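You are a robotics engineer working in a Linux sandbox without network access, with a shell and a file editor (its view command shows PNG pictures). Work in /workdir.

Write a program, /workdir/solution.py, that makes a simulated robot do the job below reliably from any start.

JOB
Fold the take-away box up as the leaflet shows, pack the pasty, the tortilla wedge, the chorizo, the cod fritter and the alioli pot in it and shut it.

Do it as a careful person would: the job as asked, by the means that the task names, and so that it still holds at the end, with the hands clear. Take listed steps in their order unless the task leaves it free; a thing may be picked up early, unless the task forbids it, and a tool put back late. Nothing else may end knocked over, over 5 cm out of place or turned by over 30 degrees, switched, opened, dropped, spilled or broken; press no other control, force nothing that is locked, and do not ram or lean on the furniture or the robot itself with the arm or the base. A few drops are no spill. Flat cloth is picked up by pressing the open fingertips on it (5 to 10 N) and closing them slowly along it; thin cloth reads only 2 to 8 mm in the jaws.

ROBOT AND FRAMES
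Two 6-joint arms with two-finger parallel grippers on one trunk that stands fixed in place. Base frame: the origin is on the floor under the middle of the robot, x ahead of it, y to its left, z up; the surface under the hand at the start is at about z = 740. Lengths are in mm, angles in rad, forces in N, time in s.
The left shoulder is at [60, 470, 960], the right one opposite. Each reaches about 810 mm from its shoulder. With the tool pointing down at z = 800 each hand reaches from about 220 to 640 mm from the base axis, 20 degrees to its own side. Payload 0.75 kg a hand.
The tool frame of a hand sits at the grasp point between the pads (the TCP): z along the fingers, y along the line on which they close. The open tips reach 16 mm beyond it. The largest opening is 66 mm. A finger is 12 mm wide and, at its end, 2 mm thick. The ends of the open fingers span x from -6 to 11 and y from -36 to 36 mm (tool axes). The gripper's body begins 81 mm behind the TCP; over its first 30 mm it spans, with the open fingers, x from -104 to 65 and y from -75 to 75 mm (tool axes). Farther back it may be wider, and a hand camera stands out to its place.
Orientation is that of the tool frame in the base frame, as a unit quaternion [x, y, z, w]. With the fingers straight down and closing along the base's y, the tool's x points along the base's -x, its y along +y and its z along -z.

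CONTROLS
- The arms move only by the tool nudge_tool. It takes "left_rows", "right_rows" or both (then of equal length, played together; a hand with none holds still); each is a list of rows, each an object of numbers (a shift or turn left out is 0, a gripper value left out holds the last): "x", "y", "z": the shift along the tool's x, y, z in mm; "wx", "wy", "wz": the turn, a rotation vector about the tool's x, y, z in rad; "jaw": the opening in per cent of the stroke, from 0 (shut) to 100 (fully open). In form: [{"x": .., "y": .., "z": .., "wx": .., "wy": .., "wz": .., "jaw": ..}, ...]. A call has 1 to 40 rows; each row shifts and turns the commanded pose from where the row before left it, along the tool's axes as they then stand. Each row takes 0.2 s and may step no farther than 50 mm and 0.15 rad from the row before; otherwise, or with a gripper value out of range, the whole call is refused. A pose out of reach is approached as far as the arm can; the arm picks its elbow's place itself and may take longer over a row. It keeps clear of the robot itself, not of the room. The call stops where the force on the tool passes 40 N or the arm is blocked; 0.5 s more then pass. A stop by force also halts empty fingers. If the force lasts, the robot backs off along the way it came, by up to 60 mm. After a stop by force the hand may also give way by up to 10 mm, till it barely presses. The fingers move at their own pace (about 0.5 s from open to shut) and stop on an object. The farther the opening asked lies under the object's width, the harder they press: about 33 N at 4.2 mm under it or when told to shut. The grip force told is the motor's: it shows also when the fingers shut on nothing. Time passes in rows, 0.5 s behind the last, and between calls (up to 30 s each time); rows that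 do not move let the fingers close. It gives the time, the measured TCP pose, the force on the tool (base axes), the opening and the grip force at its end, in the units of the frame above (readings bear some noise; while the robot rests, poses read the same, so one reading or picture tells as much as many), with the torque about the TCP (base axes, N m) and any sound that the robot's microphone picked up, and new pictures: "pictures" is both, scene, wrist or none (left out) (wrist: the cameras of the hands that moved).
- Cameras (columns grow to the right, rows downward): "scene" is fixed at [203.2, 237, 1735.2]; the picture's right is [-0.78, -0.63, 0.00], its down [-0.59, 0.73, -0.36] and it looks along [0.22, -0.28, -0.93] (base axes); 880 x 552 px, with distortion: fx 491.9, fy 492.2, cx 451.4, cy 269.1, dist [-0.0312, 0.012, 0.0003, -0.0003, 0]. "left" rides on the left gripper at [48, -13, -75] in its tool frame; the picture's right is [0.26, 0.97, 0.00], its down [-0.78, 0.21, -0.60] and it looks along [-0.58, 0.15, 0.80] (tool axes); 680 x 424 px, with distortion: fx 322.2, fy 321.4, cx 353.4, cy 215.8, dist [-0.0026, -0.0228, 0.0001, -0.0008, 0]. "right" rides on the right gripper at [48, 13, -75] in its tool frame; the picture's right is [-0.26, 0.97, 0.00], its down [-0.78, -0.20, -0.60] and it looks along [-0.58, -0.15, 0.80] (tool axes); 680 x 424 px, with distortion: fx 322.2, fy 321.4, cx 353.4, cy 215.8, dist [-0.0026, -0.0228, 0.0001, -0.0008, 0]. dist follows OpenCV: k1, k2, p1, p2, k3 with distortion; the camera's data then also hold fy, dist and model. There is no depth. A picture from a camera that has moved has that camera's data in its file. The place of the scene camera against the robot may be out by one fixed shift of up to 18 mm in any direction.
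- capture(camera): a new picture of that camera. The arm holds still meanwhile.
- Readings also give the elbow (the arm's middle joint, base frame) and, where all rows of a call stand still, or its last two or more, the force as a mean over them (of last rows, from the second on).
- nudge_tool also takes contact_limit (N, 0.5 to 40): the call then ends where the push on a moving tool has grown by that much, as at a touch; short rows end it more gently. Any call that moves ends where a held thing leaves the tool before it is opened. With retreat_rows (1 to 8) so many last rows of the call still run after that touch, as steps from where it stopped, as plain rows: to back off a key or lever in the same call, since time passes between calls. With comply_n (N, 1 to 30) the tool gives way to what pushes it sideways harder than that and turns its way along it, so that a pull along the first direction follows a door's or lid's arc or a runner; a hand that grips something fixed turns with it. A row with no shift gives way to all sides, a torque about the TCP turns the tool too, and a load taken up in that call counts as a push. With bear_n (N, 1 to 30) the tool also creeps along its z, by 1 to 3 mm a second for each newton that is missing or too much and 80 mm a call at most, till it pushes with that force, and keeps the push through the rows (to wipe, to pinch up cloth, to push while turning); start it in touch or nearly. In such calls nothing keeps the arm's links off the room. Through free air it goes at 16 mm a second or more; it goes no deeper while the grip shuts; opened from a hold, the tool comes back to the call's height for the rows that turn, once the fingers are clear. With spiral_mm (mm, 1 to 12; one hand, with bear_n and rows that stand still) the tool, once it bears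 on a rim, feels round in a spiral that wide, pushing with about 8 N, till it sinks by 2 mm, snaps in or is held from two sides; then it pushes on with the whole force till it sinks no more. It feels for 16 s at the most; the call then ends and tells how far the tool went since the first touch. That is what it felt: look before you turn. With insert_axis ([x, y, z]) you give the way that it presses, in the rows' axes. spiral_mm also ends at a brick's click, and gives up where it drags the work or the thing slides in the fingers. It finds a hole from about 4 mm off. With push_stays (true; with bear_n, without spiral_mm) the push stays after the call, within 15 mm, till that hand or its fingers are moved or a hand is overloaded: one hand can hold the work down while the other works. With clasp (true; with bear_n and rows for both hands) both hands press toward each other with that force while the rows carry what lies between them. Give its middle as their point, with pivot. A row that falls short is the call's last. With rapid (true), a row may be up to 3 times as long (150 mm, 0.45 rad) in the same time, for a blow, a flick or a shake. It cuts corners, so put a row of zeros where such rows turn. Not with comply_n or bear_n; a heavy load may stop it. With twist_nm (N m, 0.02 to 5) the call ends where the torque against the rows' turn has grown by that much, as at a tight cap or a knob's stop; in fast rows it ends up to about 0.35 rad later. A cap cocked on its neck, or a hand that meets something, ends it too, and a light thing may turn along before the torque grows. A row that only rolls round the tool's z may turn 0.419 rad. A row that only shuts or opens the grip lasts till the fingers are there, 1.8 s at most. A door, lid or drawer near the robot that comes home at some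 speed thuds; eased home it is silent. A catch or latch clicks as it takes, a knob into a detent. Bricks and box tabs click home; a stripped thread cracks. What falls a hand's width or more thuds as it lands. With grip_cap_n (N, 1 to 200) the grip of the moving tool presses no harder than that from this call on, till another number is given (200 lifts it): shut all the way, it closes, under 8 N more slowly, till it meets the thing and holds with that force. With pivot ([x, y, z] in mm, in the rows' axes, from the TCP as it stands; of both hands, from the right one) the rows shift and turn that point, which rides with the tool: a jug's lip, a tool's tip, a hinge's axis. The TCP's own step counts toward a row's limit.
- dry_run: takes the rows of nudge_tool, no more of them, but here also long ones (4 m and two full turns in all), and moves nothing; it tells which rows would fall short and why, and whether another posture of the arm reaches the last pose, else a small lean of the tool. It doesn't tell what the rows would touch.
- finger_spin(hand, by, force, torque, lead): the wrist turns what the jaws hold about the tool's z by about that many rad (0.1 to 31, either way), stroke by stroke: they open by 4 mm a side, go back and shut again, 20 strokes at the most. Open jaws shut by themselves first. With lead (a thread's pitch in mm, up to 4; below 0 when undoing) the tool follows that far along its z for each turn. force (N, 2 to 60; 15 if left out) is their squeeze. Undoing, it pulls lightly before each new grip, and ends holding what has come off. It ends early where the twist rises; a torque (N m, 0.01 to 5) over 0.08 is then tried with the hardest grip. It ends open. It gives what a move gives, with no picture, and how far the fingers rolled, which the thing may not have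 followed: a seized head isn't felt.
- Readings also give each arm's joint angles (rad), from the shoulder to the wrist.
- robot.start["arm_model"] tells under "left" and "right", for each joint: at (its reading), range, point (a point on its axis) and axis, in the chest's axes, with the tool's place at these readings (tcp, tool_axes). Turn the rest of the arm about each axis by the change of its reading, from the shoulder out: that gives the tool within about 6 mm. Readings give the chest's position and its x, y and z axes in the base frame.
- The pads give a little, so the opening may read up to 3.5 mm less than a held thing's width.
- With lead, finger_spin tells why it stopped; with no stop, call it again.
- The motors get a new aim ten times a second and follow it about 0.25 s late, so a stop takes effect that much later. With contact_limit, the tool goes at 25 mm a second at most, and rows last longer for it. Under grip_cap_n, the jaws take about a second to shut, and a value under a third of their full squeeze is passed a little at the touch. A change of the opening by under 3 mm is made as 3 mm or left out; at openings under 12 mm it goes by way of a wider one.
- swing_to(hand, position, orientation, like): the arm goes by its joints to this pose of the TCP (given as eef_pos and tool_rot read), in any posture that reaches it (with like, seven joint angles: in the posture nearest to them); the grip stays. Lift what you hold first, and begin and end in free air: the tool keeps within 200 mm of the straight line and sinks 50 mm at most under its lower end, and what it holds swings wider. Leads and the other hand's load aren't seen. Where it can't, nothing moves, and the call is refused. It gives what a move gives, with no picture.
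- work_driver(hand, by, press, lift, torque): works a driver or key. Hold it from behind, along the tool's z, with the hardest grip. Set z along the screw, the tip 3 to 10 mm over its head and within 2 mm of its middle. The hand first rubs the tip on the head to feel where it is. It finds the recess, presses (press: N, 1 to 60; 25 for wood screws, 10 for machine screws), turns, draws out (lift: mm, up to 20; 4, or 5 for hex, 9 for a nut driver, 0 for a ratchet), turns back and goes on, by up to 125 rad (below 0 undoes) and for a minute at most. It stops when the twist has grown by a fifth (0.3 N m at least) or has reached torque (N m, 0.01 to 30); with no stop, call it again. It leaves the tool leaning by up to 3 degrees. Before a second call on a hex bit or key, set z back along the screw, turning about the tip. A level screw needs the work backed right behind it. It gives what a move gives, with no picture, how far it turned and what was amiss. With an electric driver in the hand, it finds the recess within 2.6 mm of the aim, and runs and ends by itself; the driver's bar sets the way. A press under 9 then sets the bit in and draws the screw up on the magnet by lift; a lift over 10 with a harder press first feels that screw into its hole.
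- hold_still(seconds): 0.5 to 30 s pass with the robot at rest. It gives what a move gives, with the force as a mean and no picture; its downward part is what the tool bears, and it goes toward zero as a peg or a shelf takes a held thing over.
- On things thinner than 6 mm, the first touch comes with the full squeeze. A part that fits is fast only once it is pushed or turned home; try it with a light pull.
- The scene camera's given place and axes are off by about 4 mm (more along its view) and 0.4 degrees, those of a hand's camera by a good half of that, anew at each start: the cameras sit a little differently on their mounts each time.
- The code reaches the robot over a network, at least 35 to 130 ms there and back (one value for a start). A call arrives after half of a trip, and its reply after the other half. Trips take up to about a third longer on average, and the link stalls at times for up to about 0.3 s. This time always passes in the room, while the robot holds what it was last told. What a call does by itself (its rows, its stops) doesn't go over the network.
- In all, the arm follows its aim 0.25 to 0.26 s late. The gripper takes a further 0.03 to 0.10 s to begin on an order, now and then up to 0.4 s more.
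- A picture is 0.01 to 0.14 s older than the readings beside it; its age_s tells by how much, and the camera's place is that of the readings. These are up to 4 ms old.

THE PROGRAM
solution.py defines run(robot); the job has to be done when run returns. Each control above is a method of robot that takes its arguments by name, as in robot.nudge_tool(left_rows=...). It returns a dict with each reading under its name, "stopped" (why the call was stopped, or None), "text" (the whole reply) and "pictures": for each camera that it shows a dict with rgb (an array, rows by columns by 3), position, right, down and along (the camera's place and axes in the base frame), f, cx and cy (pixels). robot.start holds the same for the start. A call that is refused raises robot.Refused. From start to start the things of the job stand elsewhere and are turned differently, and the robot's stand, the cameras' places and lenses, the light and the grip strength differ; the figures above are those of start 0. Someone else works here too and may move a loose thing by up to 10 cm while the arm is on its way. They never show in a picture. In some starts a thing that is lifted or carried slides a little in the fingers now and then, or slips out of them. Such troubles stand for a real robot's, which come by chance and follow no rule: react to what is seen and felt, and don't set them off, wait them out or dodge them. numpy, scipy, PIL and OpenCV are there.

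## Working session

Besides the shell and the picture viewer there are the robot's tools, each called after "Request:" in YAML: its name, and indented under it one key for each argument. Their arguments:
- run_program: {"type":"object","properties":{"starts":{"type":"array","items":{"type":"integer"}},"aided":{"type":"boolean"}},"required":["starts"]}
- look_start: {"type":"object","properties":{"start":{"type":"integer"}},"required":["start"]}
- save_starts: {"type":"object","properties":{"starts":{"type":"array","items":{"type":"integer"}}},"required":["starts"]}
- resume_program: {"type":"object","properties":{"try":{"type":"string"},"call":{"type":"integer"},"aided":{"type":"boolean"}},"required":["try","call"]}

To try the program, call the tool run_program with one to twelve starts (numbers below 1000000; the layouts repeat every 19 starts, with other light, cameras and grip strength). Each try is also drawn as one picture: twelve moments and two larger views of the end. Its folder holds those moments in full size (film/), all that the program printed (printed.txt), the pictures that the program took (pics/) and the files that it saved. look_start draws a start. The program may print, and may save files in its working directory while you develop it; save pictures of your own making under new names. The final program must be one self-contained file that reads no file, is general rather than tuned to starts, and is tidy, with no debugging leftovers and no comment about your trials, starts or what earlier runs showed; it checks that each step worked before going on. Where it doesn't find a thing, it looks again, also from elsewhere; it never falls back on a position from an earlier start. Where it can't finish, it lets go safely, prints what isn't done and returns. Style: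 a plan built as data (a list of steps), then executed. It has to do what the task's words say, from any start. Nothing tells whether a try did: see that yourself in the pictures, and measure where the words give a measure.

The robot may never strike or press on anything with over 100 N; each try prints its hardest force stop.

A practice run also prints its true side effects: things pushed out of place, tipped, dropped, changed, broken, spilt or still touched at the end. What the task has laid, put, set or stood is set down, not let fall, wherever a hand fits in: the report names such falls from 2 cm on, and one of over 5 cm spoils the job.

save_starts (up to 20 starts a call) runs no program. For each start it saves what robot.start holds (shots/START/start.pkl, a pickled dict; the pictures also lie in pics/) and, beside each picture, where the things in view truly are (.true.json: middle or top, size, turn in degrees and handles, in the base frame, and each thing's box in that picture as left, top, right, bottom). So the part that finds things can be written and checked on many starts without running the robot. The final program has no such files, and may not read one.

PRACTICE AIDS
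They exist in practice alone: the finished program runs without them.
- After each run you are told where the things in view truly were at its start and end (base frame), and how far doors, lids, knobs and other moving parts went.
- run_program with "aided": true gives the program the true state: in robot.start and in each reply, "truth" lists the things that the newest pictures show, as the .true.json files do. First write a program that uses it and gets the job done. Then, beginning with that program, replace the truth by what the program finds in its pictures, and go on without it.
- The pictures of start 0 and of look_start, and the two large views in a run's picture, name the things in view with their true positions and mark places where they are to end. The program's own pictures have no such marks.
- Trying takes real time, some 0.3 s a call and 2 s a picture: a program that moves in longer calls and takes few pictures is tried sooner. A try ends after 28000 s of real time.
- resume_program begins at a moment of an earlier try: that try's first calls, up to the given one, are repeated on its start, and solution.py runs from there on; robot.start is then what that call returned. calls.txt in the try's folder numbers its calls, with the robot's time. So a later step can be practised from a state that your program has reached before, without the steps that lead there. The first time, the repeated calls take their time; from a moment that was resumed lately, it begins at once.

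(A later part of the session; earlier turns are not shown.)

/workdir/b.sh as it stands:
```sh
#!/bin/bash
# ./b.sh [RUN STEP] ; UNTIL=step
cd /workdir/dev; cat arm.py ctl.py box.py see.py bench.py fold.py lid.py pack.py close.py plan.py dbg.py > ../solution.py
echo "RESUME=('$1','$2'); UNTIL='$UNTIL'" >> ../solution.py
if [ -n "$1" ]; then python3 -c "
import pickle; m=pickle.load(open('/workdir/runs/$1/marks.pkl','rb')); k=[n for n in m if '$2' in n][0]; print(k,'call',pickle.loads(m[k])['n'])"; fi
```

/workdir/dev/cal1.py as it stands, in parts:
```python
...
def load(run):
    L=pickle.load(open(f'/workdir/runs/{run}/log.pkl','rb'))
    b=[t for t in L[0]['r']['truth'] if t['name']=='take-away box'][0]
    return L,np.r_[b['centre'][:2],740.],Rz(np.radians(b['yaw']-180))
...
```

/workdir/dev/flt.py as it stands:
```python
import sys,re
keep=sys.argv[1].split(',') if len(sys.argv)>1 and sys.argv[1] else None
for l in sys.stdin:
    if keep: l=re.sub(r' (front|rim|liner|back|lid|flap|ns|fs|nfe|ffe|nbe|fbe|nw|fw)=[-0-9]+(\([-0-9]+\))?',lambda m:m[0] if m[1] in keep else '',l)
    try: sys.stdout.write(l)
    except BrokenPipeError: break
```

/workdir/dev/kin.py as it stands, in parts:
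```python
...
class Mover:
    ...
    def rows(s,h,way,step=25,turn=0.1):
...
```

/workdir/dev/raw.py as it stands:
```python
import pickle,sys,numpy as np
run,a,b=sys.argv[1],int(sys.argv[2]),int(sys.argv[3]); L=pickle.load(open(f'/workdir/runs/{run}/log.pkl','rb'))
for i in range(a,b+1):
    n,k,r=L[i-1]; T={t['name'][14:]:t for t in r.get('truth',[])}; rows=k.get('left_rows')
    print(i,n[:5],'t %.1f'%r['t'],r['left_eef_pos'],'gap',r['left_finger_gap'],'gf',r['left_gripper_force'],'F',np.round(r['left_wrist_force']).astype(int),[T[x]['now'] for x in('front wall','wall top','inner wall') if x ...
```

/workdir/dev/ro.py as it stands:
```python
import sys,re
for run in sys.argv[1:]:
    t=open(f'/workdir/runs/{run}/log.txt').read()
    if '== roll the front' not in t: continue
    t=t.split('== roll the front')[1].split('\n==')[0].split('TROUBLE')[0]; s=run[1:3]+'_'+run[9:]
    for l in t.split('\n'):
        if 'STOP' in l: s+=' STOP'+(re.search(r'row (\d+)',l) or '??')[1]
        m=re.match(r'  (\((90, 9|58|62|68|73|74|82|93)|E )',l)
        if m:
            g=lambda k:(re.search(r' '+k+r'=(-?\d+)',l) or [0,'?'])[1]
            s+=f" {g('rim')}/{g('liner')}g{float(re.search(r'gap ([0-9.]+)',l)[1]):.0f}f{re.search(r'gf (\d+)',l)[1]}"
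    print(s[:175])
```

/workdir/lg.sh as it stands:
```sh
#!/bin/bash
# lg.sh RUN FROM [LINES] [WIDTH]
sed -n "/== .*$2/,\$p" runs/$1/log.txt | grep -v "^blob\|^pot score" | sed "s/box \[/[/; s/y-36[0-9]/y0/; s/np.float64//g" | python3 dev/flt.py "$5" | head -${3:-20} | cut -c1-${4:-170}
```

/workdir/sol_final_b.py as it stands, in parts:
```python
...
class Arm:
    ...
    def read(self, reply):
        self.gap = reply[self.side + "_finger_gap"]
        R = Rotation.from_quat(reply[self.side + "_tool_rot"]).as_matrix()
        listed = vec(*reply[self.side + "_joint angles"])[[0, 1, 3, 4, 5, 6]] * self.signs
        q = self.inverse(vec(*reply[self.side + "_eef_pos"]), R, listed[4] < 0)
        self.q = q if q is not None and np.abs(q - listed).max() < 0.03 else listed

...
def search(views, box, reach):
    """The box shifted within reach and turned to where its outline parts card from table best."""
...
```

View /tmp/a.png

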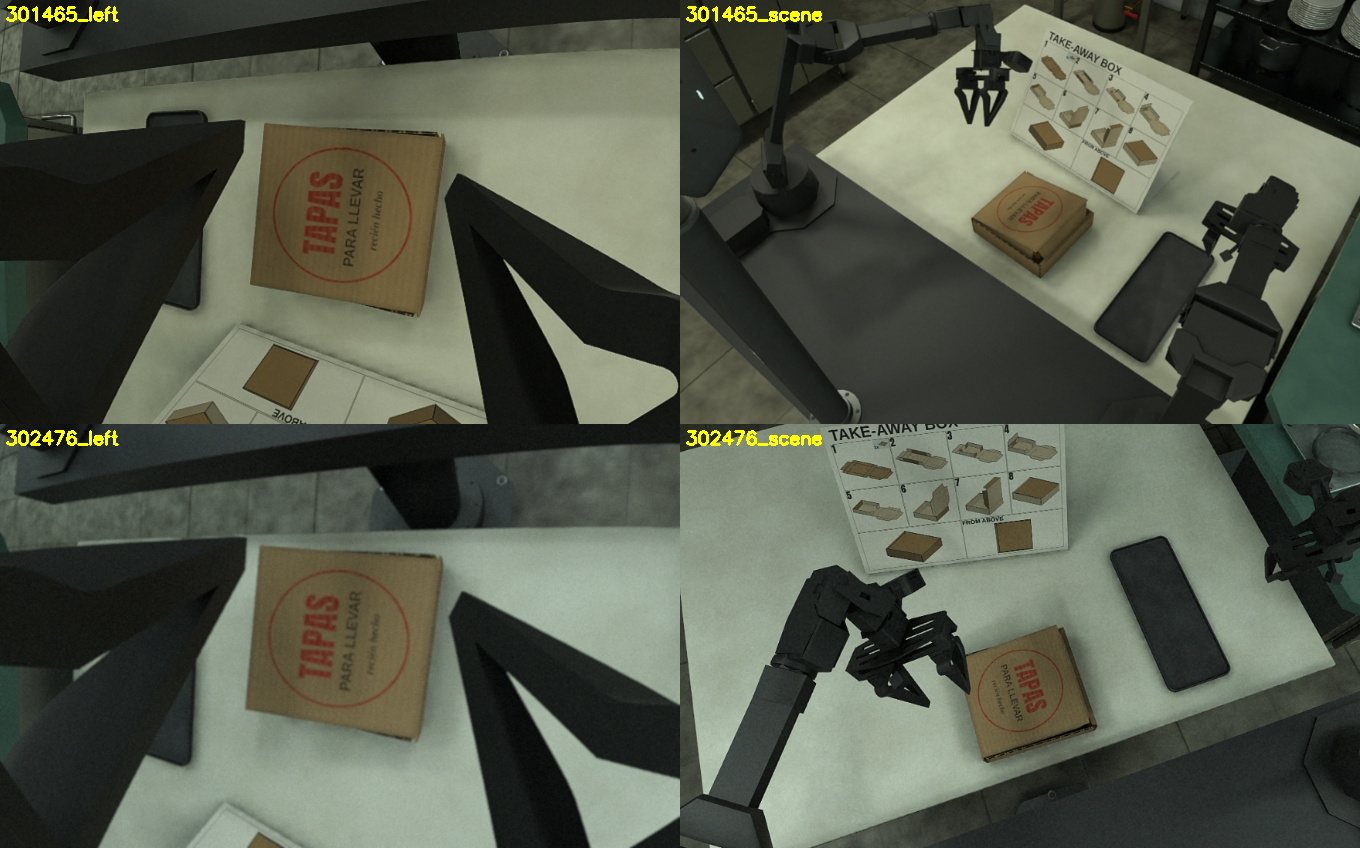

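```bash
cd /workdir; ./b.sh; tail -1 solution.py
```

```text
RESUME=('',''); UNTIL=''
```

Request:
run_program:
  starts: [301,302,104,310]
  aided: true

```text
start 301: the program ran to its end; ended at 1200 s after 424 calls; force stops 0; side effects: none; picture: runs/101_start301/film.png
truly, at the start (base frame, mm): take-away box middle [419.0, 214.0, 741.0], turned 169.0 degrees; pasty middle [278.0, -305.0, 754.0], turned -86.0 degrees; take-away box inside top [419.0, 212.0, 743.0], turned 169.0 degrees; tortilla wedge middle [340.0, -305.0, 757.0], turned -90.0 degrees; chorizo middle [402.0, -305.0, 756.0], turned -96.0 degrees; cod fritter middle [460.0, -305.0, 758.0], turned -82.0 degrees; alioli pot middle [522.0, -305.0, 759.0], turned -90.0 degrees; take-away box back wall middle [396.0, 90.0, 741.0], turned to -0.0 degrees (shut 90.0, open 0.0); take-away box lid middle [374.0, -29.0, 741.0], turned to 0.0 degrees (shut 90.0, open 0.0); take-away box right back ear middle [278.0, 113.0, 741.0], turned to 0.0 degrees (shut 90.0, open 0.0); take-away box right lid wing middle [265.0, -11.0, 741.0], turned to 0.0 degrees (shut 90.0, open 0.0); take-away box left back ear middle [515.0, 68.0, 741.0], turned to 0.0 degrees (shut 90.0, open 0.0); take-away box left lid wing middle [483.0, -52.0, 741.0], turned to 0.0 degrees (shut 90.0, open 0.0); take-away box right side middle [301.0, 236.0, 741.0], turned to 0.0 degrees (shut 90.0, open 0.0); black order tray middle [400.0, -305.0, 746.0], turned -90.0 degrees; take-away box lid flap middle [353.0, -143.0, 741.0], turned to 0.0 degrees (shut 90.0, open 0.0)
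truly, at the end (base frame, mm): take-away box inside top [374.0, 18.0, 743.0], turned -3.0 degrees; black order tray middle [401.0, -305.0, 746.0], turned -90.0 degrees; take-away box back wall middle [379.0, 118.0, 766.0], turned to 89.1 degrees (shut 90.0, open 0.0); take-away box lid middle [374.0, 22.0, 786.0], turned to 92.9 degrees (shut 90.0, open 0.0); take-away box left lid wing middle [283.0, 23.0, 767.0], turned to 91.5 degrees (shut 90.0, open 0.0); take-away box left side middle [277.0, 20.0, 766.0], turned to 89.4 degrees (shut 90.0, open 0.0); take-away box right lid wing middle [466.0, 15.0, 767.0], turned to 90.9 degrees (shut 90.0, open 0.0); take-away box right side middle [471.0, 12.0, 766.0], turned to 89.4 degrees (shut 90.0, open 0.0); take-away box wall top middle [370.0, -82.0, 790.0], turned to 83.0 degrees (shut 90.0, open 0.0); take-away box inner wall middle [370.0, -78.0, 767.0], turned to 96.1 degrees (shut 90.0, open 0.0); take-away box lid flap middle [370.0, -74.0, 763.0], turned to 87.2 degrees (shut 90.0, open 0.0); take-away box front wall middle [370.0, -86.0, 766.0], turned to 89.4 degrees (shut 90.0, open 0.0); box leaflet middle [673.0, 43.0, 873.0], turned -94.0 degrees
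truly, parts that move: take-away box back wall turns from 90 (shut) to 0 (open) degrees: -0 at the start, -0 to 90.5 on the way, 89.1 at the end; take-away box lid turns from 90 (shut) to 0 (open) degrees: 0 at the start, 0 to 92.9 on the way, 92.9 at the end; take-away box right back ear turns from 90 (shut) to 0 (open) degrees: 0 at the start, -7.4 to 146.5 on the way, 89.5 at the end; take-away box right lid wing turns from 90 (shut) to 0 (open) degrees: 0 at the start, 0 to 158.2 on the way, 90.9 at the end; take-away box left back ear turns from 90 (shut) to 0 (open) degrees: 0 at the start, -1 to 141.6 on the way, 89.5 at the end; take-away box left lid wing turns from 90 (shut) to 0 (open) degrees: 0 at the start, 0 to 159.4 on the way, 91.5 at the end; take-away box right side turns from 90 (shut) to 0 (open) degrees: 0 at the start, 0 to 139.4 on the way, 89.4 at the end; take-away box lid flap turns from 90 (shut) to 0 (open) degrees: 0 at the start, -9.9 to 136.8 on the way, 87.2 at the end
ALL DONE
real 1802 s

start 302: the program ran to its end; ended at 1267 s after 454 calls; force stops 0; side effects: none; picture: runs/101_start302/film.png
truly, at the start (base frame, mm): take-away box middle [506.0, 209.0, 741.0], turned -179.0 degrees; pasty middle [328.0, -305.0, 754.0], turned -86.0 degrees; take-away box inside top [506.0, 208.0, 743.0], turned -179.0 degrees; tortilla wedge middle [390.0, -305.0, 757.0], turned -90.0 degrees; chorizo middle [452.0, -305.0, 756.0], turned -96.0 degrees; cod fritter middle [510.0, -305.0, 758.0], turned -82.0 degrees; alioli pot middle [572.0, -305.0, 759.0], turned -90.0 degrees; black order tray middle [450.0, -305.0, 746.0], turned -90.0 degrees; take-away box right back ear middle [387.0, 83.0, 741.0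], turned to 0.0 degrees (shut 90.0, open 0.0); take-away box right lid wing middle [399.0, -41.0, 741.0], turned to 0.0 degrees (shut 90.0, open 0.0); take-away box lid flap middle [511.0, -153.0, 741.0], turned to 0.0 degrees (shut 90.0, open 0.0); take-away box right side middle [386.0, 208.0, 741.0], turned to 0.0 degrees (shut 90.0, open 0.0); take-away box back wall middle [508.0, 84.0, 741.0], turned to -0.0 degrees (shut 90.0, open 0.0); take-away box lid middle [509.0, -37.0, 741.0], turned to 0.0 degrees (shut 90.0, open 0.0)
truly, at the end (base frame, mm): take-away box inside top [375.0, 18.0, 743.0], turned -2.0 degrees; black order tray middle [450.0, -305.0, 746.0], turned -90.0 degrees; take-away box back wall middle [379.0, 118.0, 766.0], turned to 88.7 degrees (shut 90.0, open 0.0); take-away box lid middle [375.0, 22.0, 786.0], turned to 93.2 degrees (shut 90.0, open 0.0); take-away box left lid wing middle [284.0, 23.0, 767.0], turned to 92.0 degrees (shut 90.0, open 0.0); take-away box left side middle [279.0, 20.0, 766.0], turned to 89.4 degrees (shut 90.0, open 0.0); take-away box right lid wing middle [468.0, 16.0, 767.0], turned to 89.4 degrees (shut 90.0, open 0.0); take-away box right side middle [472.0, 13.0, 766.0], turned to 89.4 degrees (shut 90.0, open 0.0); take-away box wall top middle [372.0, -82.0, 790.0], turned to 80.0 degrees (shut 90.0, open 0.0); take-away box inner wall middle [372.0, -79.0, 767.0], turned to 99.0 degrees (shut 90.0, open 0.0); take-away box lid flap middle [372.0, -74.0, 763.0], turned to 86.8 degrees (shut 90.0, open 0.0); take-away box front wall middle [372.0, -86.0, 766.0], turned to 89.5 degrees (shut 90.0, open 0.0); burger press plunger middle [610.0, -720.0, 1042.0], slid to -0.0 (shut 0.0, open 85.0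)
truly, parts that move: take-away box right back ear turns from 90 (shut) to 0 (open) degrees: 0 at the start, -8.7 to 146.6 on the way, 89.5 at the end; take-away box right lid wing turns from 90 (shut) to 0 (open) degrees: 0 at the start, 0 to 155.6 on the way, 89.4 at the end; take-away box lid flap turns from 90 (shut) to 0 (open) degrees: 0 at the start, -10.5 to 135.8 on the way, 86.8 at the end; take-away box right side turns from 90 (shut) to 0 (open) degrees: 0 at the start, 0 to 140.1 on the way, 89.4 at the end; take-away box back wall turns from 90 (shut) to 0 (open) degrees: -0 at the start, -0.1 to 90.5 on the way, 88.7 at the end; take-away box lid turns from 90 (shut) to 0 (open) degrees: 0 at the start, 0 to 93.2 on the way, 93.2 at the end; take-away box front wall turns from 90 (shut) to 0 (open) degrees: -0 at the start, -0 to 91.3 on the way, 89.5 at the end; take-away box wall top turns from 90 (shut) to 0 (open) degrees: -0 at the start, -0 to 125.6 on the way, 80 at the end
Trying to roll the front wall over the ears: the front stands at 47 degrees.
roll the front wall over the ears | the front stands at 47 degrees;
ALL DONE
real 1931 s

start 104: the program ran to its end; ended at 1138 s after 417 calls; force stops 0; side effects: none; picture: runs/101_start104/film.png
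truly, at the start (base frame, mm): take-away box middle [500.0, 295.0, 741.0], turned 180.0 degrees; pasty middle [378.0, -205.0, 754.0], turned -86.0 degrees; take-away box inside top [500.0, 293.0, 743.0], turned 180.0 degrees; tortilla wedge middle [440.0, -205.0, 757.0], turned -90.0 degrees; chorizo middle [502.0, -205.0, 756.0], turned -96.0 degrees; cod fritter middle [560.0, -205.0, 758.0], turned -82.0 degrees; alioli pot middle [622.0, -205.0, 759.0], turned -90.0 degrees; take-away box right back ear middle [380.0, 169.0, 741.0], turned to 0.0 degrees (shut 90.0, open 0.0); take-away box right lid wing middle [389.0, 45.0, 741.0], turned to 0.0 degrees (shut 90.0, open 0.0); take-away box lid middle [500.0, 48.0, 741.0], turned to 0.0 degrees (shut 90.0, open 0.0); take-away box back wall middle [500.0, 169.0, 741.0], turned to -0.0 degrees (shut 90.0, open 0.0); take-away box right side middle [379.0, 295.0, 741.0], turned to 0.0 degrees (shut 90.0, open 0.0); take-away box lid flap middle [500.0, -68.0, 741.0], turned to 0.0 degrees (shut 90.0, open 0.0); mince ball middle [635.0, -789.0, 893.0], turned -90.0 degrees; burger press plunger middle [660.0, -620.0, 1042.0], slid to -0.0 (shut 0.0, open 85.0); take-away box left lid wing middle [611.0, 45.0, 741.0], turned to 0.0 degrees (shut 90.0, open 0.0)
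truly, at the end (base frame, mm): take-away box middle [378.0, 15.0, 741.0], turned -1.0 degrees; take-away box inside top [378.0, 17.0, 743.0], turned -1.0 degrees; take-away box back wall middle [380.0, 117.0, 766.0], turned to 88.7 degrees (shut 90.0, open 0.0); take-away box lid middle [378.0, 21.0, 786.0], turned to 93.3 degrees (shut 90.0, open 0.0); take-away box left lid wing middle [288.0, 20.0, 767.0], turned to 94.7 degrees (shut 90.0, open 0.0); take-away box left side middle [281.0, 17.0, 766.0], turned to 89.4 degrees (shut 90.0, open 0.0); take-away box right lid wing middle [468.0, 17.0, 767.0], turned to 94.7 degrees (shut 90.0, open 0.0); take-away box right side middle [475.0, 13.0, 766.0], turned to 89.4 degrees (shut 90.0, open 0.0); take-away box wall top middle [376.0, -83.0, 790.0], turned to 81.2 degrees (shut 90.0, open 0.0); black order tray middle [504.0, -204.0, 746.0], turned -90.0 degrees; take-away box inner wall middle [376.0, -80.0, 767.0], turned to 97.9 degrees (shut 90.0, open 0.0); take-away box lid flap middle [376.0, -76.0, 763.0], turned to 86.7 degrees (shut 90.0, open 0.0); take-away box front wall middle [376.0, -87.0, 766.0], turned to 89.5 degrees (shut 90.0, open 0.0)
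truly, parts that move: take-away box right back ear turns from 90 (shut) to 0 (open) degrees: 0 at the start, -6.9 to 155 on the way, 89.5 at the end; take-away box right lid wing turns from 90 (shut) to 0 (open) degrees: 0 at the start, -0.1 to 160.4 on the way, 94.7 at the end; take-away box lid turns from 90 (shut) to 0 (open) degrees: 0 at the start, 0 to 93.3 on the way, 93.3 at the end; take-away box back wall turns from 90 (shut) to 0 (open) degrees: -0 at the start, -0.1 to 90.5 on the way, 88.7 at the end; take-away box right side turns from 90 (shut) to 0 (open) degrees: 0 at the start, 0 to 139.2 on the way, 89.4 at the end; take-away box lid flap turns from 90 (shut) to 0 (open) degrees: 0 at the start, -9.3 to 135.9 on the way, 86.7 at the end; burger press plunger slides from 0 (shut) to 85 (open) mm: -0 at the start, -0 to -0 on the way, -0 at the end; take-away box left lid wing turns from 90 (shut) to 0 (open) degrees: 0 at the start, 0 to 160.3 on the way, 94.7 at the end
ALL DONE
real 1693 s

start 310: the program ran to its end; ended at 1165 s after 413 calls; force stops 0; side effects: none; picture: runs/101_start310/film.png
truly, at the start (base frame, mm): take-away box middle [506.0, 285.0, 741.0], turned 178.0 degrees; pasty middle [378.0, -255.0, 754.0], turned -86.0 degrees; take-away box inside top [506.0, 284.0, 743.0], turned 178.0 degrees; tortilla wedge middle [440.0, -255.0, 757.0], turned -90.0 degrees; chorizo middle [502.0, -255.0, 756.0], turned -96.0 degrees; cod fritter middle [560.0, -255.0, 758.0], turned -82.0 degrees; alioli pot middle [622.0, -255.0, 759.0], turned -90.0 degrees; take-away box right lid wing middle [387.0, 40.0, 741.0], turned to 0.0 degrees (shut 90.0, open 0.0); take-away box right back ear middle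 [381.0, 164.0, 741.0], turned to 0.0 degrees (shut 90.0, open 0.0); take-away box lid middle [497.0, 39.0, 741.0], turned to 0.0 degrees (shut 90.0, open 0.0); black order tray middle [500.0, -255.0, 746.0], turned -90.0 degrees; take-away box lid flap middle [494.0, -77.0, 741.0], turned to 0.0 degrees (shut 90.0, open 0.0); take-away box back wall middle [502.0, 160.0, 741.0], turned to -0.0 degrees (shut 90.0, open 0.0); take-away box right side middle [385.0, 289.0, 741.0], turned to 0.0 degrees (shut 90.0, open 0.0)
truly, at the end (base frame, mm): take-away box middle [380.0, 13.0, 741.0], turned -2.0 degrees; take-away box inside top [380.0, 15.0, 743.0], turned -2.0 degrees; take-away box lid middle [380.0, 20.0, 790.0], turned to 92.6 degrees (shut 90.0, open 0.0); take-away box back wall middle [384.0, 116.0, 766.0], turned to 87.4 degrees (shut 90.0, open 0.0); take-away box left lid wing middle [288.0, 21.0, 771.0], turned to 91.0 degrees (shut 90.0, open 0.0); black order tray middle [494.0, -257.0, 746.0], turned -90.0 degrees; take-away box left side middle [283.0, 18.0, 766.0], turned to 89.4 degrees (shut 90.0, open 0.0); take-away box right lid wing middle [471.0, 13.0, 771.0], turned to 91.5 degrees (shut 90.0, open 0.0); take-away box right side middle [477.0, 9.0, 766.0], turned to 89.4 degrees (shut 90.0, open 0.0); take-away box wall top middle [376.0, -85.0, 790.0], turned to 81.3 degrees (shut 90.0, open 0.0); take-away box lid flap middle [376.0, -77.0, 770.0], turned to 87.1 degrees (shut 90.0, open 0.0); take-away box inner wall middle [376.0, -81.0, 767.0], turned to 97.7 degrees (shut 90.0, open 0.0); take-away box front wall middle [375.0, -88.0, 766.0], turned to 89.5 degrees (shut 90.0, open 0.0)
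truly, parts that move: take-away box right lid wing turns from 90 (shut) to 0 (open) degrees: 0 at the start, 0 to 159.6 on the way, 91.5 at the end; take-away box right back ear turns from 90 (shut) to 0 (open) degrees: 0 at the start, -6.4 to 154.5 on the way, 89.4 at the end; take-away box lid turns from 90 (shut) to 0 (open) degrees: 0 at the start, 0 to 92.6 on the way, 92.6 at the end; take-away box lid flap turns from 90 (shut) to 0 (open) degrees: 0 at the start, -9.8 to 135 on the way, 87.1 at the end; take-away box back wall turns from 90 (shut) to 0 (open) degrees: -0 at the start, -0.1 to 90.5 on the way, 87.4 at the end; take-away box right side turns from 90 (shut) to 0 (open) degrees: 0 at the start, 0 to 138.8 on the way, 89.4 at the end; take-away box front wall turns from 90 (shut) to 0 (open) degrees: -0 at the start, -0 to 91.2 on the way, 89.5 at the end; take-away box wall top turns from 90 (shut) to 0 (open) degrees: -0 at the start, -0 to 122.2 on the way, 81.3 at the end
ALL DONE
real 1789 s
```

```bash
cd /workdir; for r in 101_start301 101_start302; do ./lg.sh $r "shut the box" 40 170 | tail -n 15 | head -14; done; python3 dev/ro.py 101_start301 101_start302 101_start104 101_start310
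```

```text
  (91, 48, 45, 42, 66.0, 6, 0, 2) #405 [374, 21, 741] y-182 t0 front=90 rim=82 liner=97 back=90 nfe=90 nbe=90 ffe=90 fbe=90 lid=53 | gap 65.8 F [-1  2 -3] gf 0 err [-4  0
  (91, 58, 45, 49, 66.0, 6, 0, 1) #406 [374, 21, 741] y-182 t0 front=90 liner=97 rim=82 back=90 nfe=90 nbe=90 ffe=90 fbe=90 lid=62 | gap 65.8 F [-2  3 -3] gf 0 err [-3  1
  astride #407 [375, 21, 741] y-182 t0 front=90 liner=97 rim=82 back=90 nfe=90 nbe=90 ffe=90 fbe=90 lid=59 | gap 60.1 F [ 1 -1  4] gf 0 err [-2  3 -4]
  (65, (76.0), 0, 10, 0, 0) #411 [375, 21, 741] y-182 t0 flap=78 back=90 nbe=90 fbe=90 rim=82 lid=64 liner=97 front=90 nw=91 | gap 63.8 F [ 9 12 -1] gf 0 err [-2 -1  2]
  (69, 76, 0, 4, 1, 0) #412 [375, 21, 741] y-182 t0 flap=78 back=90 nbe=90 rim=82 fbe=90 lid=68 liner=97 front=90 nfe=90 | gap 58.0 F [ 8 10 -1] gf 1 err [-2 -1  1]
  (71, 110, 0, 0, 2, 5) #413 [375, 21, 741] y-182 t0 flap=106 back=86 rim=82 nbe=89 fbe=89 lid=76 liner=97 front=90 nfe=90 | gap 43.5 F [ 8  7 -2] gf 1 err [-2  1  0]
  (78, 110, 0, 0, 2, 5) #414 [375, 21, 741] y-182 t0 flap=107 back=86 rim=82 liner=97 front=90 nbe=89 fbe=89 lid=82 nfe=90 | gap 43.5 F [0 0 5] gf 0 err [-3  1  0]
  (81.5, 106, 0, 0, 2, 5) #415 [375, 21, 741] y-182 t0 flap=105 back=87 rim=82 liner=97 front=90 nbe=89 fbe=89 lid=84 nfe=90 | gap 43.5 F [1 0 4] gf 2 err [-3  1  1]
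  open #416 [374, 16, 741] y-183 t0 back=88 flap=92 rim=83 liner=96 front=89 nbe=90 fbe=89 lid=84 nfe=90 | gap 65.7 F [-6 -7  2] gf 0 err [-4  1 -1]
  (85, 4) #417 [374, 16, 741] y-183 t0 back=89 rim=83 flap=91 liner=96 front=89 nbe=90 fbe=90 nfe=90 lid=88 | gap 65.7 F [1 2 4] gf 0 err [-5  0 -3]
  (90, 4) #418 [374, 16, 741] y-183 t0 rim=83 back=89 liner=96 flap=87 front=89 nbe=90 nfe=90 fbe=90 ffe=90 | gap 65.5 F [-1  1  6] gf 0 err [-4  0 -4]
  (90, 15) #419 [374, 16, 741] y-183 t0 rim=83 back=89 liner=96 flap=87 front=89 nbe=90 nfe=90 fbe=90 ffe=90 | gap 65.9 F [ 0  1 16] gf 0 err [-4  0 -5]
  off #420 [374, 16, 741] y-183 t0 rim=83 liner=96 flap=87 front=89 nfe=90 ffe=90 lid=93 back=89 nw=91 | gap 59.9 F [ 7 -4 -4] gf 0 err [-2  2  0]
  off #421 [374, 16, 741] y-183 t0 rim=83 back=89 liner=96 front=89 flap=87 nbe=90 fbe=90 lid=93 nfe=90 | gap 65.7 F [ 1  1 -5] gf 0 err [-1  0  1]
  (91, 48, 45, 42, 66.0, 6, 0, 2) #435 [375, 21, 741] y-181 t0 front=90 liner=99 rim=80 back=90 nfe=90 nbe=90 fbe=90 lid=51 nw=90 | gap 65.9 F [ 1  0 -5] gf 0 err [-2 -2 
  (91, 58, 45, 49, 66.0, 6, 0, 1) #436 [375, 21, 741] y-181 t0 front=90 liner=99 rim=80 back=90 nfe=90 nbe=90 fbe=90 lid=60 flap=78 | gap 65.9 F [-2  1 -3] gf 0 err [-2 -
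  astride #437 [375, 21, 741] y-181 t0 front=90 liner=99 rim=80 back=90 nfe=90 nbe=90 fbe=90 lid=59 flap=78 | gap 60.3 F [0 0 4] gf 1 err [-2  2 -4]
  (65, (76.0), 0, 10, 0, 0) #441 [375, 21, 741] y-181 t0 flap=78 back=90 nbe=90 fbe=90 rim=80 lid=63 liner=99 front=90 nw=90 | gap 63.6 F [10 12 -1] gf 0 err [-1 -1  3]
  (69, 76, 0, 4, 1, 0) #442 [375, 21, 741] y-181 t0 flap=78 back=90 nbe=90 rim=80 fbe=90 lid=68 liner=99 front=90 nfe=90 | gap 58.8 F [ 8 11 -2] gf 0 err [-1 -1  2]
  (71, 110, 0, 0, 2, 5) #443 [375, 21, 741] y-181 t0 flap=107 back=86 rim=80 nbe=89 fbe=89 lid=76 liner=99 front=90 nfe=90 | gap 43.3 F [ 8  7 -2] gf 1 err [0 0 1]
  (78, 110, 0, 0, 2, 5) #444 [375, 21, 741] y-181 t0 flap=109 back=86 rim=80 liner=99 front=90 nbe=89 fbe=89 lid=82 nfe=90 | gap 43.0 F [ 0 -1  4] gf 1 err [-1  0  2]
  (81.5, 106, 0, 0, 2, 5) #445 [375, 20, 741] y-181 t0 flap=110 back=87 rim=80 liner=99 front=90 nbe=89 fbe=89 lid=85 nfe=90 | gap 43.3 F [1 0 4] gf 1 err [-1  1  1]
  open #446 [375, 16, 741] y-182 t0 back=88 flap=92 rim=80 liner=99 front=90 nbe=89 fbe=89 lid=84 nfe=90 | gap 65.9 F [-6 -8  3] gf 0 err [ 0 -1  0]
  (85, 4) #447 [375, 16, 741] y-182 t0 back=89 rim=80 flap=91 liner=99 front=90 fbe=90 nbe=90 nfe=90 lid=88 | gap 65.9 F [0 2 4] gf 0 err [-2 -3 -3]
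  (90, 4) #448 [375, 16, 741] y-182 t0 rim=80 back=89 liner=99 flap=87 front=90 nfe=90 fbe=90 nbe=90 lid=93 | gap 65.9 F [0 1 4] gf 0 err [-2 -3 -3]
  (90, 15) #449 [375, 16, 741] y-182 t0 rim=80 back=89 liner=99 flap=87 front=90 nfe=90 fbe=90 nbe=90 lid=93 | gap 65.9 F [ 0  0 17] gf 0 err [-1 -3 -4]
  off #450 [375, 16, 741] y-182 t0 rim=80 liner=99 flap=87 front=90 nfe=90 lid=93 back=89 nw=89 ns=89 | gap 57.1 F [ 6 -4 -5] gf 0 err [ 0 -1  0]
  off #451 [375, 16, 741] y-182 t0 rim=80 back=89 liner=99 front=90 flap=87 nbe=90 fbe=90 lid=93 nfe=90 | gap 65.9 F [ 1  3 -5] gf 0 err [1 0 3]
01_301 85/6g48f0 97/16g44f0 99/30g42f1 STOP4 99/42g36f3 STOP4 99/55g30f4 STOP4 98/56g30f3 87/74g24f13 STOP4 81/98g11f2 82/99g9f33
01_302 90/9g48f2 98/21g46f2 STOP4 98/35g41f3 99/43g36f3 STOP4 98/54g32f2 83/54g38f32 43/104g30f23 34/114g28f32 32/116g28f31 32/117g28f30 32/117g28f30 30/119g27f29
01_104 84/7g48f1 88/23g45f0 98/32g41f2 STOP4 98/47g34f3 98/54g31f3 STOP4 97/58g30f3 86/75g24f13 69/107g12f9 71/109g9f30
01_310 84/11g48f0 87/29g45f0 98/32g41f2 STOP4 98/44g36f3 STOP4 98/54g31f3 98/55g31f3 93/66g26f19 79/86g21f17 71/109g9f22
```

```bash
cd /workdir; for s in 301 302; do grep -n capture runs/100_start$s/calls.txt | tail -8 | cut -d: -f2 | tr '\n' ';'; echo; done; awk '$1>=412 && $1<=447 {printf "%s:%s%s ", $1,$2,substr($4,1,1)}' runs/100_start302/calls.txt; echo; awk '$1>=422 && $1<=454 {printf "%s:%s%s ", $1,$2,substr($4,1,1)}' runs/101_start302/calls.txt; echo;  awk '$1>=400 && $1<=436 {printf "%s:%s%s ", $1,$2,substr($4,1,1)}' runs/100_start301/calls.txt; echo; grep -n "PANELS = " -A22 dev/box.py; ./lg.sh 101_start302 "roll the front" 60 150 | grep -v STOP | tail -n +18 | head -24
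```

```text
82 255.0 s capture;228 649.9 s capture;241 691.2 s capture;252 724.8 s capture;400 1132.5 s capture;444 1229.2 s capture;472 1297.8 s capture;500 1363.7 s capture;
81 251.5 s capture;223 652.6 s capture;236 693.7 s capture;247 727.6 s capture;410 1152.5 s capture;454 1251.0 s capture;482 1320.2 s capture;510 1389.2 s capture;
412:1160.9n 413:1162.1n 414:1163.6n 415:1165.9n 416:1168.3n 417:1170.2n 418:1172.0n 419:1173.9n 420:1175.5n 421:1177.6n 422:1179.6n 423:1180.9n 424:1182.2n 425:1190.3n 426:1192.6n 427:1194.3n 428:1196.0n 429:1198.4n 430:1200.4n 431:1202.0n 432:1203.8n 433:1205.0n 434:1206.5n 435:1207.5n 436:1209.8n 437:1213.0n 438:1219.7n 439:1225.0n 440:1225.9n 441:1227.8n 442:1228.8n 443:1230.1n 444:1231.7n 445:1233.4n 446:1234.7n 447:1235.7n 
422:1188.5n 423:1195.6n 424:1195.7c 425:1197.5n 426:1203.9n 427:1205.2n 428:1206.7n 429:1208.9n 430:1211.9n 431:1213.7n 432:1215.6n 433:1217.5n 434:1219.1n 435:1221.2n 436:1223.1n 437:1224.3n 438:1225.6n 439:1233.7n 440:1236.0n 441:1237.6n 442:1238.9n 443:1241.1n 444:1242.6n 445:1243.7n 446:1245.5n 447:1246.8n 448:1248.3n 449:1249.3n 450:1251.6n 451:1254.3n 452:1261.0n 453:1266.4n 454:1267.3n 
400:1132.5c 401:1134.2n 402:1140.9n 403:1142.1n 404:1143.5n 405:1146.2n 406:1149.1n 407:1151.0n 408:1152.8n 409:1154.7n 410:1156.3n 411:1158.3n 412:1160.2n 413:1161.4n 414:1162.6n 415:1170.8n 416:1173.0n 417:1174.6n 418:1175.9n 419:1177.9n 420:1179.4n 421:1180.4n 422:1182.1n 423:1183.3n 424:1184.8n 425:1185.8n 426:1188.6n 427:1191.3n 428:1197.9n 429:1203.2n 430:1204.0n 431:1205.9n 432:1206.9n 433:1208.2n 434:1209.8n 435:1211.5n 436:1212.7n 
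43:PANELS = blank_panels()
44-
45-
46-class Box:
47-    """Where the floor of the box is, and how far each crease is folded, in degrees."""
48-
49-    def __init__(self, p, R, folds=None):
50-        self.p, self.R, self.folds = p, R, dict(folds or {})
51-        self.frames = {"floor": (p, R)}
52-
53-    @property
54-    def yaw(self):
55-        return np.degrees(np.arctan2(self.R[1, 0], self.R[0, 0]))
56-
57-    def lying(self, x, y, yaw):
58-        return Box(vec(x, y, TABLE), rz(rad(yaw)), self.folds)
59-
60-    def folded(self, folds):
61-        return Box(self.p, self.R, {**self.folds, **folds})
62-
63-    def tipped(self, point, axis, angle):
64-        """The box turned as a whole about a line of its own."""
65-        R = self.R @ turn(axis * rad(angle))
  E #206 [389, 309, 742] y0 t0 flap=9 front=90 liner=117 rim=32 ffe=90 nfe=90 lid=43 fs=86 ns=86 | gap 27.7 F [-2 -2  8] gf 30 err [0 0 2]
  E #207 [392, 307, 743] y0 t1 flap=9 front=90 liner=119 rim=30 ffe=90 nfe=90 lid=45 fs=86 ns=86 | gap 27.3 F [-1  2 -5] gf 29 err [ 3 -2  3]
  out #208 [392, 306, 742] y0 t0 flap=9 liner=64 rim=46 front=53 ffe=82 nfe=84 lid=47 fs=83 ns=82 | gap 65.9 F [ 0  0 -6] gf 0 err [ 0  1 -1]
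scan front 48 -1;scan ns 80 -65;scan fs 88 -23;  look #210 452/0 [395.1 306.4] 0.1 d [3.1 0.4] 0.1 back=3(4) lid=48(47) flap=7(9) ns=82(82) fs=83(83) 
TROUBLE the front stands at 47 degrees
scan front 48 2;scan ns 80 -126;scan fs 88 -62;  look #216 447/1 [395.  306.6] 0.1 d [ 3.  -0.4] 0.1 back=4(4) lid=47(47) flap=7(9) ns=82(82) fs=83(83
  A #218 [391, 305, 741] y0 t0 liner=56 flap=8 rim=45 front=82 ffe=94 nfe=107 lid=50 fs=82 ns=82 | gap 65.9 F [ 0  4 -6] gf 0 err [-1 -3  0]
  (80, 8, 52, 66.0, 2, 7) #219 [390, 304, 742] y0 t0 flap=8 rim=46 liner=56 front=79 ffe=88 nfe=99 lid=51 fs=82 ns=82 | gap 65.9 F [-4  1  3] gf 0 err
  (80, 8, 52, 42, 2, 6) #220 [390, 303, 742] y0 t0 flap=8 rim=46 liner=56 front=79 ffe=87 nfe=95 lid=52 fs=82 ns=82 | gap 42.0 F [-5 -1  4] gf 0 err [
  (77, 8, 10, 42, 7, 2) #221 [390, 303, 741] y0 t0 flap=8 rim=46 liner=66 front=82 ffe=95 nfe=98 lid=52 fs=86 ns=86 | gap 42.0 F [-1  0  0] gf 1 err [
  (90, 8, 10, 42, 7, 12) #222 [390, 303, 742] y0 t0 flap=8 rim=49 liner=65 front=90 ffe=94 nfe=94 lid=52 fs=84 ns=84 | gap 42.6 F [-1  4 -3] gf 2 err 
  (90, 8, 40, 50, 2, 12) #223 [390, 302, 743] y-359 t1 flap=8 rim=49 liner=65 front=91 ffe=95 nfe=95 lid=52 fs=84 ns=84 | gap 50.0 F [-7  3  3] gf 1 e
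  (90, 9, 10, 48, 5, 10) #224 [390, 301, 742] y-359 t0 flap=8 liner=65 rim=49 front=91 ffe=95 nfe=95 lid=52 fs=84 ns=84 | gap 47.2 F [ 0  4 -4] gf 1 e
  (58, 34, 2, 12, 8) #225 [390, 301, 741] y-359 t0 liner=76 flap=8 rim=47 front=90 ffe=93 nfe=93 lid=52 fs=84 ns=84 | gap 44.7 F [-6  4  6] gf 1 err [
  (62, 26, -4, 16, 7) #226 [390, 302, 741] y-359 t0 liner=86 flap=8 front=88 rim=49 ffe=89 nfe=89 lid=52 fs=85 ns=85 | gap 41.2 F [-5  4  4] gf 3 err 
  (68, 21, -7, 14, 6) #227 [390, 302, 741] y-359 t0 liner=94 flap=8 front=88 rim=48 ffe=89 nfe=89 lid=52 fs=85 ns=85 | gap 36.8 F [-2  3  3] gf 7 err 
  (73, 14, -7, 12, 6) #232 [391, 301, 742] y0 t0 liner=91 flap=9 front=88 rim=63 ffe=89 nfe=89 lid=48 fs=87 ns=87 | gap 30.7 F [-6  4  3] gf 2 err [-5
  (74, 4, -7, 12, 6) #233 [391, 300, 741] y0 t0 flap=8 liner=89 front=90 rim=66 ffe=92 nfe=92 lid=48 fs=88 ns=88 | gap 28.1 F [-4  2 18] gf 5 err [-3 
  (82, 4, -7, 2, 4) #234 [393, 299, 742] y-1 t0 liner=95 flap=8 front=89 rim=73 ffe=90 nfe=90 lid=49 fs=88 ns=88 | gap 20.2 F [ 6 -2 -6] gf 1 err [ 0 
  (93, 4, -7, 0, 3) #235 [392, 301, 742] y-1 t0 front=90 liner=109 flap=8 rim=70 ffe=90 nfe=90 lid=46 fs=88 ns=88 | gap 11.1 F [ 5 -2 -5] gf 6 err [ 0
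  E #236 [392, 301, 742] y-1 t0 front=90 liner=110 flap=8 rim=71 ffe=90 nfe=90 lid=45 fs=88 ns=88 | gap 8.8 F [ 5 -2  1] gf 33 err [ 0 -4  2]
  out #237 [392, 302, 742] y-1 t0 flap=9 rim=70 liner=108 front=90 ffe=90 nfe=90 lid=45 fs=88 | gap 29.8 F [ 1  0 -6] gf 0 err [1 0 0]
scan front 88 -4;scan ns 88 0;scan fs 88 0;  look #239 370/1 [394.2 301.2] -0.2 d [3.2 0.2] 0.8 back=8(6) lid=44(45) flap=6(8) ns=88(88) fs=89(88) fbe
== click the tabs into their slots #239 t=669 real=991
```

```bash
cd /workdir; ./lg.sh 101_start302 "roll the front" 20 60 | tail -n +9 | cut -c1-40 | tr '\n' ';'; echo; python3 dev/raw.py 101_start302 191 203 | cut -c1-160; echo; python3 dev/raw.py 101_start310 0 0 | head -0; grep -n "def row" -A16 dev/arm.py
```

```text
  (58, 34, 2, 12, 8) #189 [389, 298, 741;   STOP #190 stopped in row 4 (left hand;  (62, 26, -4, 16, 7) #194 [385, 298, 74;  (68, 21, -7, 14, 6) #195 [385, 298, 74;   STOP #196 stopped in row 4 (left hand;  (73, 14, -7, 12, 6) #200 [386, 298, 74;  (74, 4, -7, 12, 6) #201 [386, 301, 741;  (82, 4, -7, 2, 4) #202 [389, 302, 742];  (93, 4, -7, 0, 3) #203 [390, 304, 742];  E #204 [390, 304, 742] y0 t0 flap=8 fr;  E #205 [389, 308, 743] y0 t1 flap=9 fr;  E #206 [389, 309, 742] y0 t0 flap=9 fr;
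191 swing t 581.5 [392.6, 380.4, 775.8] gap 41.2 gf 2.6 F [ 0  1 -1] [90.6, 98.8, 35.4] jaw None 
192 swing t 582.4 [392.6, 380.4, 775.9] gap 41.2 gf 3.3 F [0 0 0] [90.6, 98.8, 35.4] jaw None 
193 nudge t 583.4 [392.7, 380.5, 775.9] gap 41.2 gf 3.0 F [ 0  1 -1] [90.5, 98.7, 35.4] jaw None 
194 nudge t 584.2 [387.4, 380.9, 776.7] gap 41.2 gf 2.7 F [ 8 -1 -6] [90.5, 98.5, 35.4] jaw [41] 
195 nudge t 585.8 [386.8, 382.5, 774.0] gap 35.7 gf 2.9 F [-5  4  7] [90.5, 98.8, 43.4] jaw [39, 38, 37, 35] 
196 nudge t 587.7 [389.1, 385.5, 766.9] gap 31.3 gf 1.9 F [2 0 0] [90.5, 98.5, 54.0] jaw [34, 33, 32, 31] STOP
197 swing t 588.6 [389.1, 385.5, 766.9] gap 31.3 gf 2.0 F [ 0  0 -2] [90.5, 98.4, 54.0] jaw None 
198 swing t 589.4 [389.2, 385.5, 767.0] gap 31.3 gf 1.8 F [-1  0  0] [90.5, 98.4, 54.0] jaw None 
199 nudge t 590.5 [389.3, 385.8, 767.0] gap 31.5 gf 2.2 F [ 0  0 -2] [90.5, 98.2, 54.0] jaw None 
200 nudge t 591.3 [388.7, 386.0, 766.2] gap 31.5 gf 2.5 F [2 1 5] [90.5, 98.3, 54.5] jaw [31] 
201 nudge t 593.3 [387.5, 385.0, 761.1] gap 37.8 gf 31.9 F [-6  2 18] [90.1, 83.2, 54.2] jaw [30, 30, 30, 30] 
202 nudge t 595.2 [391.2, 390.0, 761.1] gap 30.2 gf 22.7 F [ 3 -1 -3] [89.1, 43.2, 103.9] jaw [28, 26, 24, 22] 
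203 nudge t 596.7 [392.2, 393.0, 761.2] gap 28.1 gf 31.6 F [ 5 -2 -4] [89.3, 33.9, 114.5] jaw [19, 17, 14, 11] 

258:    def row(self, command, gap):
259-        row = dict(zip(("x", "y", "z", "wx", "wy", "wz"), map(float, np.concatenate(self.step(command)))))
260-        if gap is not None:
261-            row["jaw"] = float(np.clip(gap / OPEN * 100, 0, 100))
262-        self.command = command
263-        return rowException ignored on flushing sys.stdout:
BrokenPipeError: [Errno 32] Broken pipe
```

```bash
cd /workdir; cat > dev/jw.py <<'E'
import pickle,sys,re,numpy as np
for run in sys.argv[1:]:
    L=pickle.load(open(f'/workdir/runs/{run}/log.pkl','rb')); txt=open(f'/workdir/runs/{run}/log.txt').read()
    a=int(re.search(r'\(90, 9, 10, 48, 5, 10\) #(\d+)',txt)[1]); b=int(re.search(r'\(82, 4, -7, 2, 4\) #(\d+)',txt)[1]); off=int(re.search(r'#(\d+)',txt)[1])
    out=[]
    for i in range(a+1,b+1):
        n,k,r=L[i-1-off]; p=L[i-2-off][2]; rows=k.get('left_rows')
        if rows and 'jaw' in rows[0]: out.append(f"{len(rows)}r {p['left_finger_gap']:.0f}>{rows[-1]['jaw']*.66:.0f}:{r['left_finger_gap']:.0f} {r['t']-p['t']:.1f}s{'S' if r.get('stopped') else ''}")
    print(run[1:3]+run[9:],' | '.join(out))
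E
python3 dev/jw.py $(ls runs | grep -E "^(094|101)_") 097_start107 086_start56 086_start42 086_start45| cut -c1-230; python3 - <<'E'
import pickle
L=pickle.load(open('/workdir/runs/101_start302/log.pkl','rb'))
for i in (196,201): print(L[i-1][2]['text'][:700]); print()
E
```

```text
94104 4r 48>45:45 1.3s | 4r 45>41:41 1.4s | 4r 41>36:35 1.8sS | 1r 35>36:35 0.8s | 4r 35>31:30 1.7sS | 1r 30>31:30 0.8s | 4r 30>30:30 1.3s | 4r 30>22:24 1.9s
94106 4r 48>45:46 1.4s | 4r 46>41:42 2.0s | 4r 42>36:36 1.5s | 4r 36>31:29 2.0sS | 1r 29>31:30 0.8s | 4r 30>30:28 1.9s | 4r 28>22:27 2.0s
94107 4r 48>45:45 1.4s | 4r 45>41:40 1.3s | 4r 40>36:44 2.2sS | 1r 44>36:44 0.7s | 4r 44>31:41 1.9s | 4r 41>30:39 1.4s | 4r 39>22:34 1.5s
94108 4r 50>45:44 1.8s | 4r 44>41:33 1.7s | 4r 33>36:36 1.4s | 4r 36>31:31 1.6sS | 1r 31>31:31 0.8s | 4r 31>30:30 1.3sS | 2r 30>30:30 1.0s | 4r 30>22:24 1.9s
94203 4r 48>45:45 1.4s | 4r 45>41:40 1.9s | 4r 40>36:34 1.8sS | 1r 34>36:34 0.7s | 4r 34>31:30 1.8sS | 1r 30>31:31 0.7s | 4r 31>30:30 1.4s | 4r 30>22:23 1.9s
94215 4r 48>45:45 1.4s | 4r 45>41:41 1.5s | 4r 41>36:36 2.1sS | 1r 36>36:36 0.8s | 4r 36>31:31 1.3s | 4r 31>30:31 1.4s | 4r 31>22:27 1.9s
94224 4r 48>45:46 1.3s | 4r 46>41:41 1.4s | 4r 41>36:36 1.4s | 4r 36>31:32 1.3s | 4r 32>30:29 1.5sS | 2r 29>30:29 0.9s | 4r 29>22:25 1.9s
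94235 4r 47>45:44 1.4s | 4r 44>41:41 1.4s | 4r 41>36:35 1.8sS | 1r 35>36:35 0.9s | 4r 35>31:32 1.4s | 4r 32>30:30 1.3s | 4r 30>22:24 1.9s
01104 4r 48>45:45 1.6s | 4r 45>41:41 1.3s | 4r 41>35:28 2.2sS | 1r 34>35:34 0.7s | 4r 34>31:31 1.3s | 4r 31>30:30 1.7sS | 1r 30>30:30 0.7s | 4r 30>22:24 1.9s
01301 4r 48>45:44 1.5s | 4r 44>41:42 1.4s | 4r 42>35:36 2.1sS | 1r 36>35:36 0.8s | 4r 36>31:30 1.8sS | 1r 30>31:30 0.9s | 4r 30>30:30 2.0sS | 1r 30>30:30 0.9s | 4r 30>22:24 1.9s
01302 4r 48>45:46 1.6s | 4r 46>41:41 2.6sS | 1r 41>41:41 0.8s | 4r 41>35:36 1.6s | 4r 36>31:31 1.9sS | 1r 32>31:32 0.8s | 4r 32>30:38 2.0s | 4r 38>22:30 1.9s
01310 4r 48>45:45 1.4s | 4r 45>41:41 1.5s | 4r 41>35:35 2.0sS | 1r 36>35:36 0.8s | 4r 36>31:31 2.1sS | 1r 31>31:31 0.8s | 4r 31>30:31 1.4s | 4r 31>22:26 1.4s
97107 4r 49>45:46 1.6s | 4r 46>41:40 1.9sS | 1r 40>41:41 0.8s | 4r 41>36:36 2.0sS | 1r 36>36:36 0.8s | 4r 36>31:36 2.1sS | 1r 33>31:33 0.8s | 4r 33>30:32 1.9s | 4r 32>22:29 1.4s
8656 4r 50>45:45 1.9s | 4r 45>41:42 1.4s | 4r 42>36:34 1.4s | 4r 34>31:32 1.7sS | 1r 30>31:31 0.7s | 4r 31>30:30 1.5s | 4r 30>22:23 1.9s
8642 4r 48>45:46 1.4s | 4r 46>41:42 1.5s | 4r 42>36:36 1.4s | 4r 36>31:31 2.2sS | 1r 31>31:31 0.9s | 4r 31>30:31 1.4s | 4r 31>22:27 2.0s
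8645 4r 50>45:44 2.0s | 4r 44>41:41 1.9s | 4r 41>36:35 2.2sS | 1r 35>36:35 0.9s | 4r 35>31:33 1.5sS | 3r 33>31:30 1.7sS | 1r 30>31:30 0.9s | 4r 30>30:30 1.5s | 4r 30>22:23 2.0s
t: 587.7
left_eef_pos: [389.1, 385.5, 766.9]
left_tool_rot: [-0.019, 0.998, 0.05, -0.01]
left_wrist_force: [2.4, -0.3, -0.1]
left_moment: [0.0, 0.1, -0.04]
left_finger_gap: 31.3
left_gripper_force: 1.9
left_joint angles: [0.304, 0.417, 0.0, 2.107, -0.143, 0.677, 0.454]
left_elbow: [227.9, 417.0, 1209.8]
right_eef_pos: [393.4, 17.6, 916.9]
right_tool_rot: [-0.04, 0.972, 0.23, 0.005]
right_wrist_force: [1.8, 1.2, 1.0]
right_moment: [-0.07, 0.08, 0.09]
right_finger_gap: 1.9
right_gripper_force: 32.9
right_joint angles: [0.871, 0.648, 0.0, 1.152, 0.356, 1.012, 0.648]
right_elbow: [207.0, -295.0, 1162.8]
left joints allow a turn about the tool's z of: [3.491, -2.618]
chest position: [-0.1, 0.1, 9

t: 593.3
left_eef_pos: [387.5, 385.0, 761.1]
left_tool_rot: [-0.018, 0.998, 0.051, -0.01]
left_wrist_force: [-6.4, 2.3, 18.2]
left_moment: [-0.32, -0.01, 0.04]
left_finger_gap: 37.8
left_gripper_force: 31.9
left_joint angles: [0.307, 0.431, 0.0, 2.112, -0.148, 0.656, 0.463]
left_elbow: [230.9, 416.0, 1207.9]
right_eef_pos: [393.4, 19.0, 915.6]
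right_tool_rot: [-0.039, 0.973, 0.23, 0.004]
right_wrist_force: [-5.2, -8.4, 2.5]
right_moment: [0.05, 0.12, 0.14]
right_finger_gap: 1.9
right_gripper_force: 33.2
right_joint angles: [0.873, 0.653, 0.0, 1.147, 0.356, 1.012, 0.653]
right_elbow: [208.0, -293.9, 1162.0]
left joints allow a turn about the tool's z of: [3.491, -2.618]
chest position: [-0.4,
```

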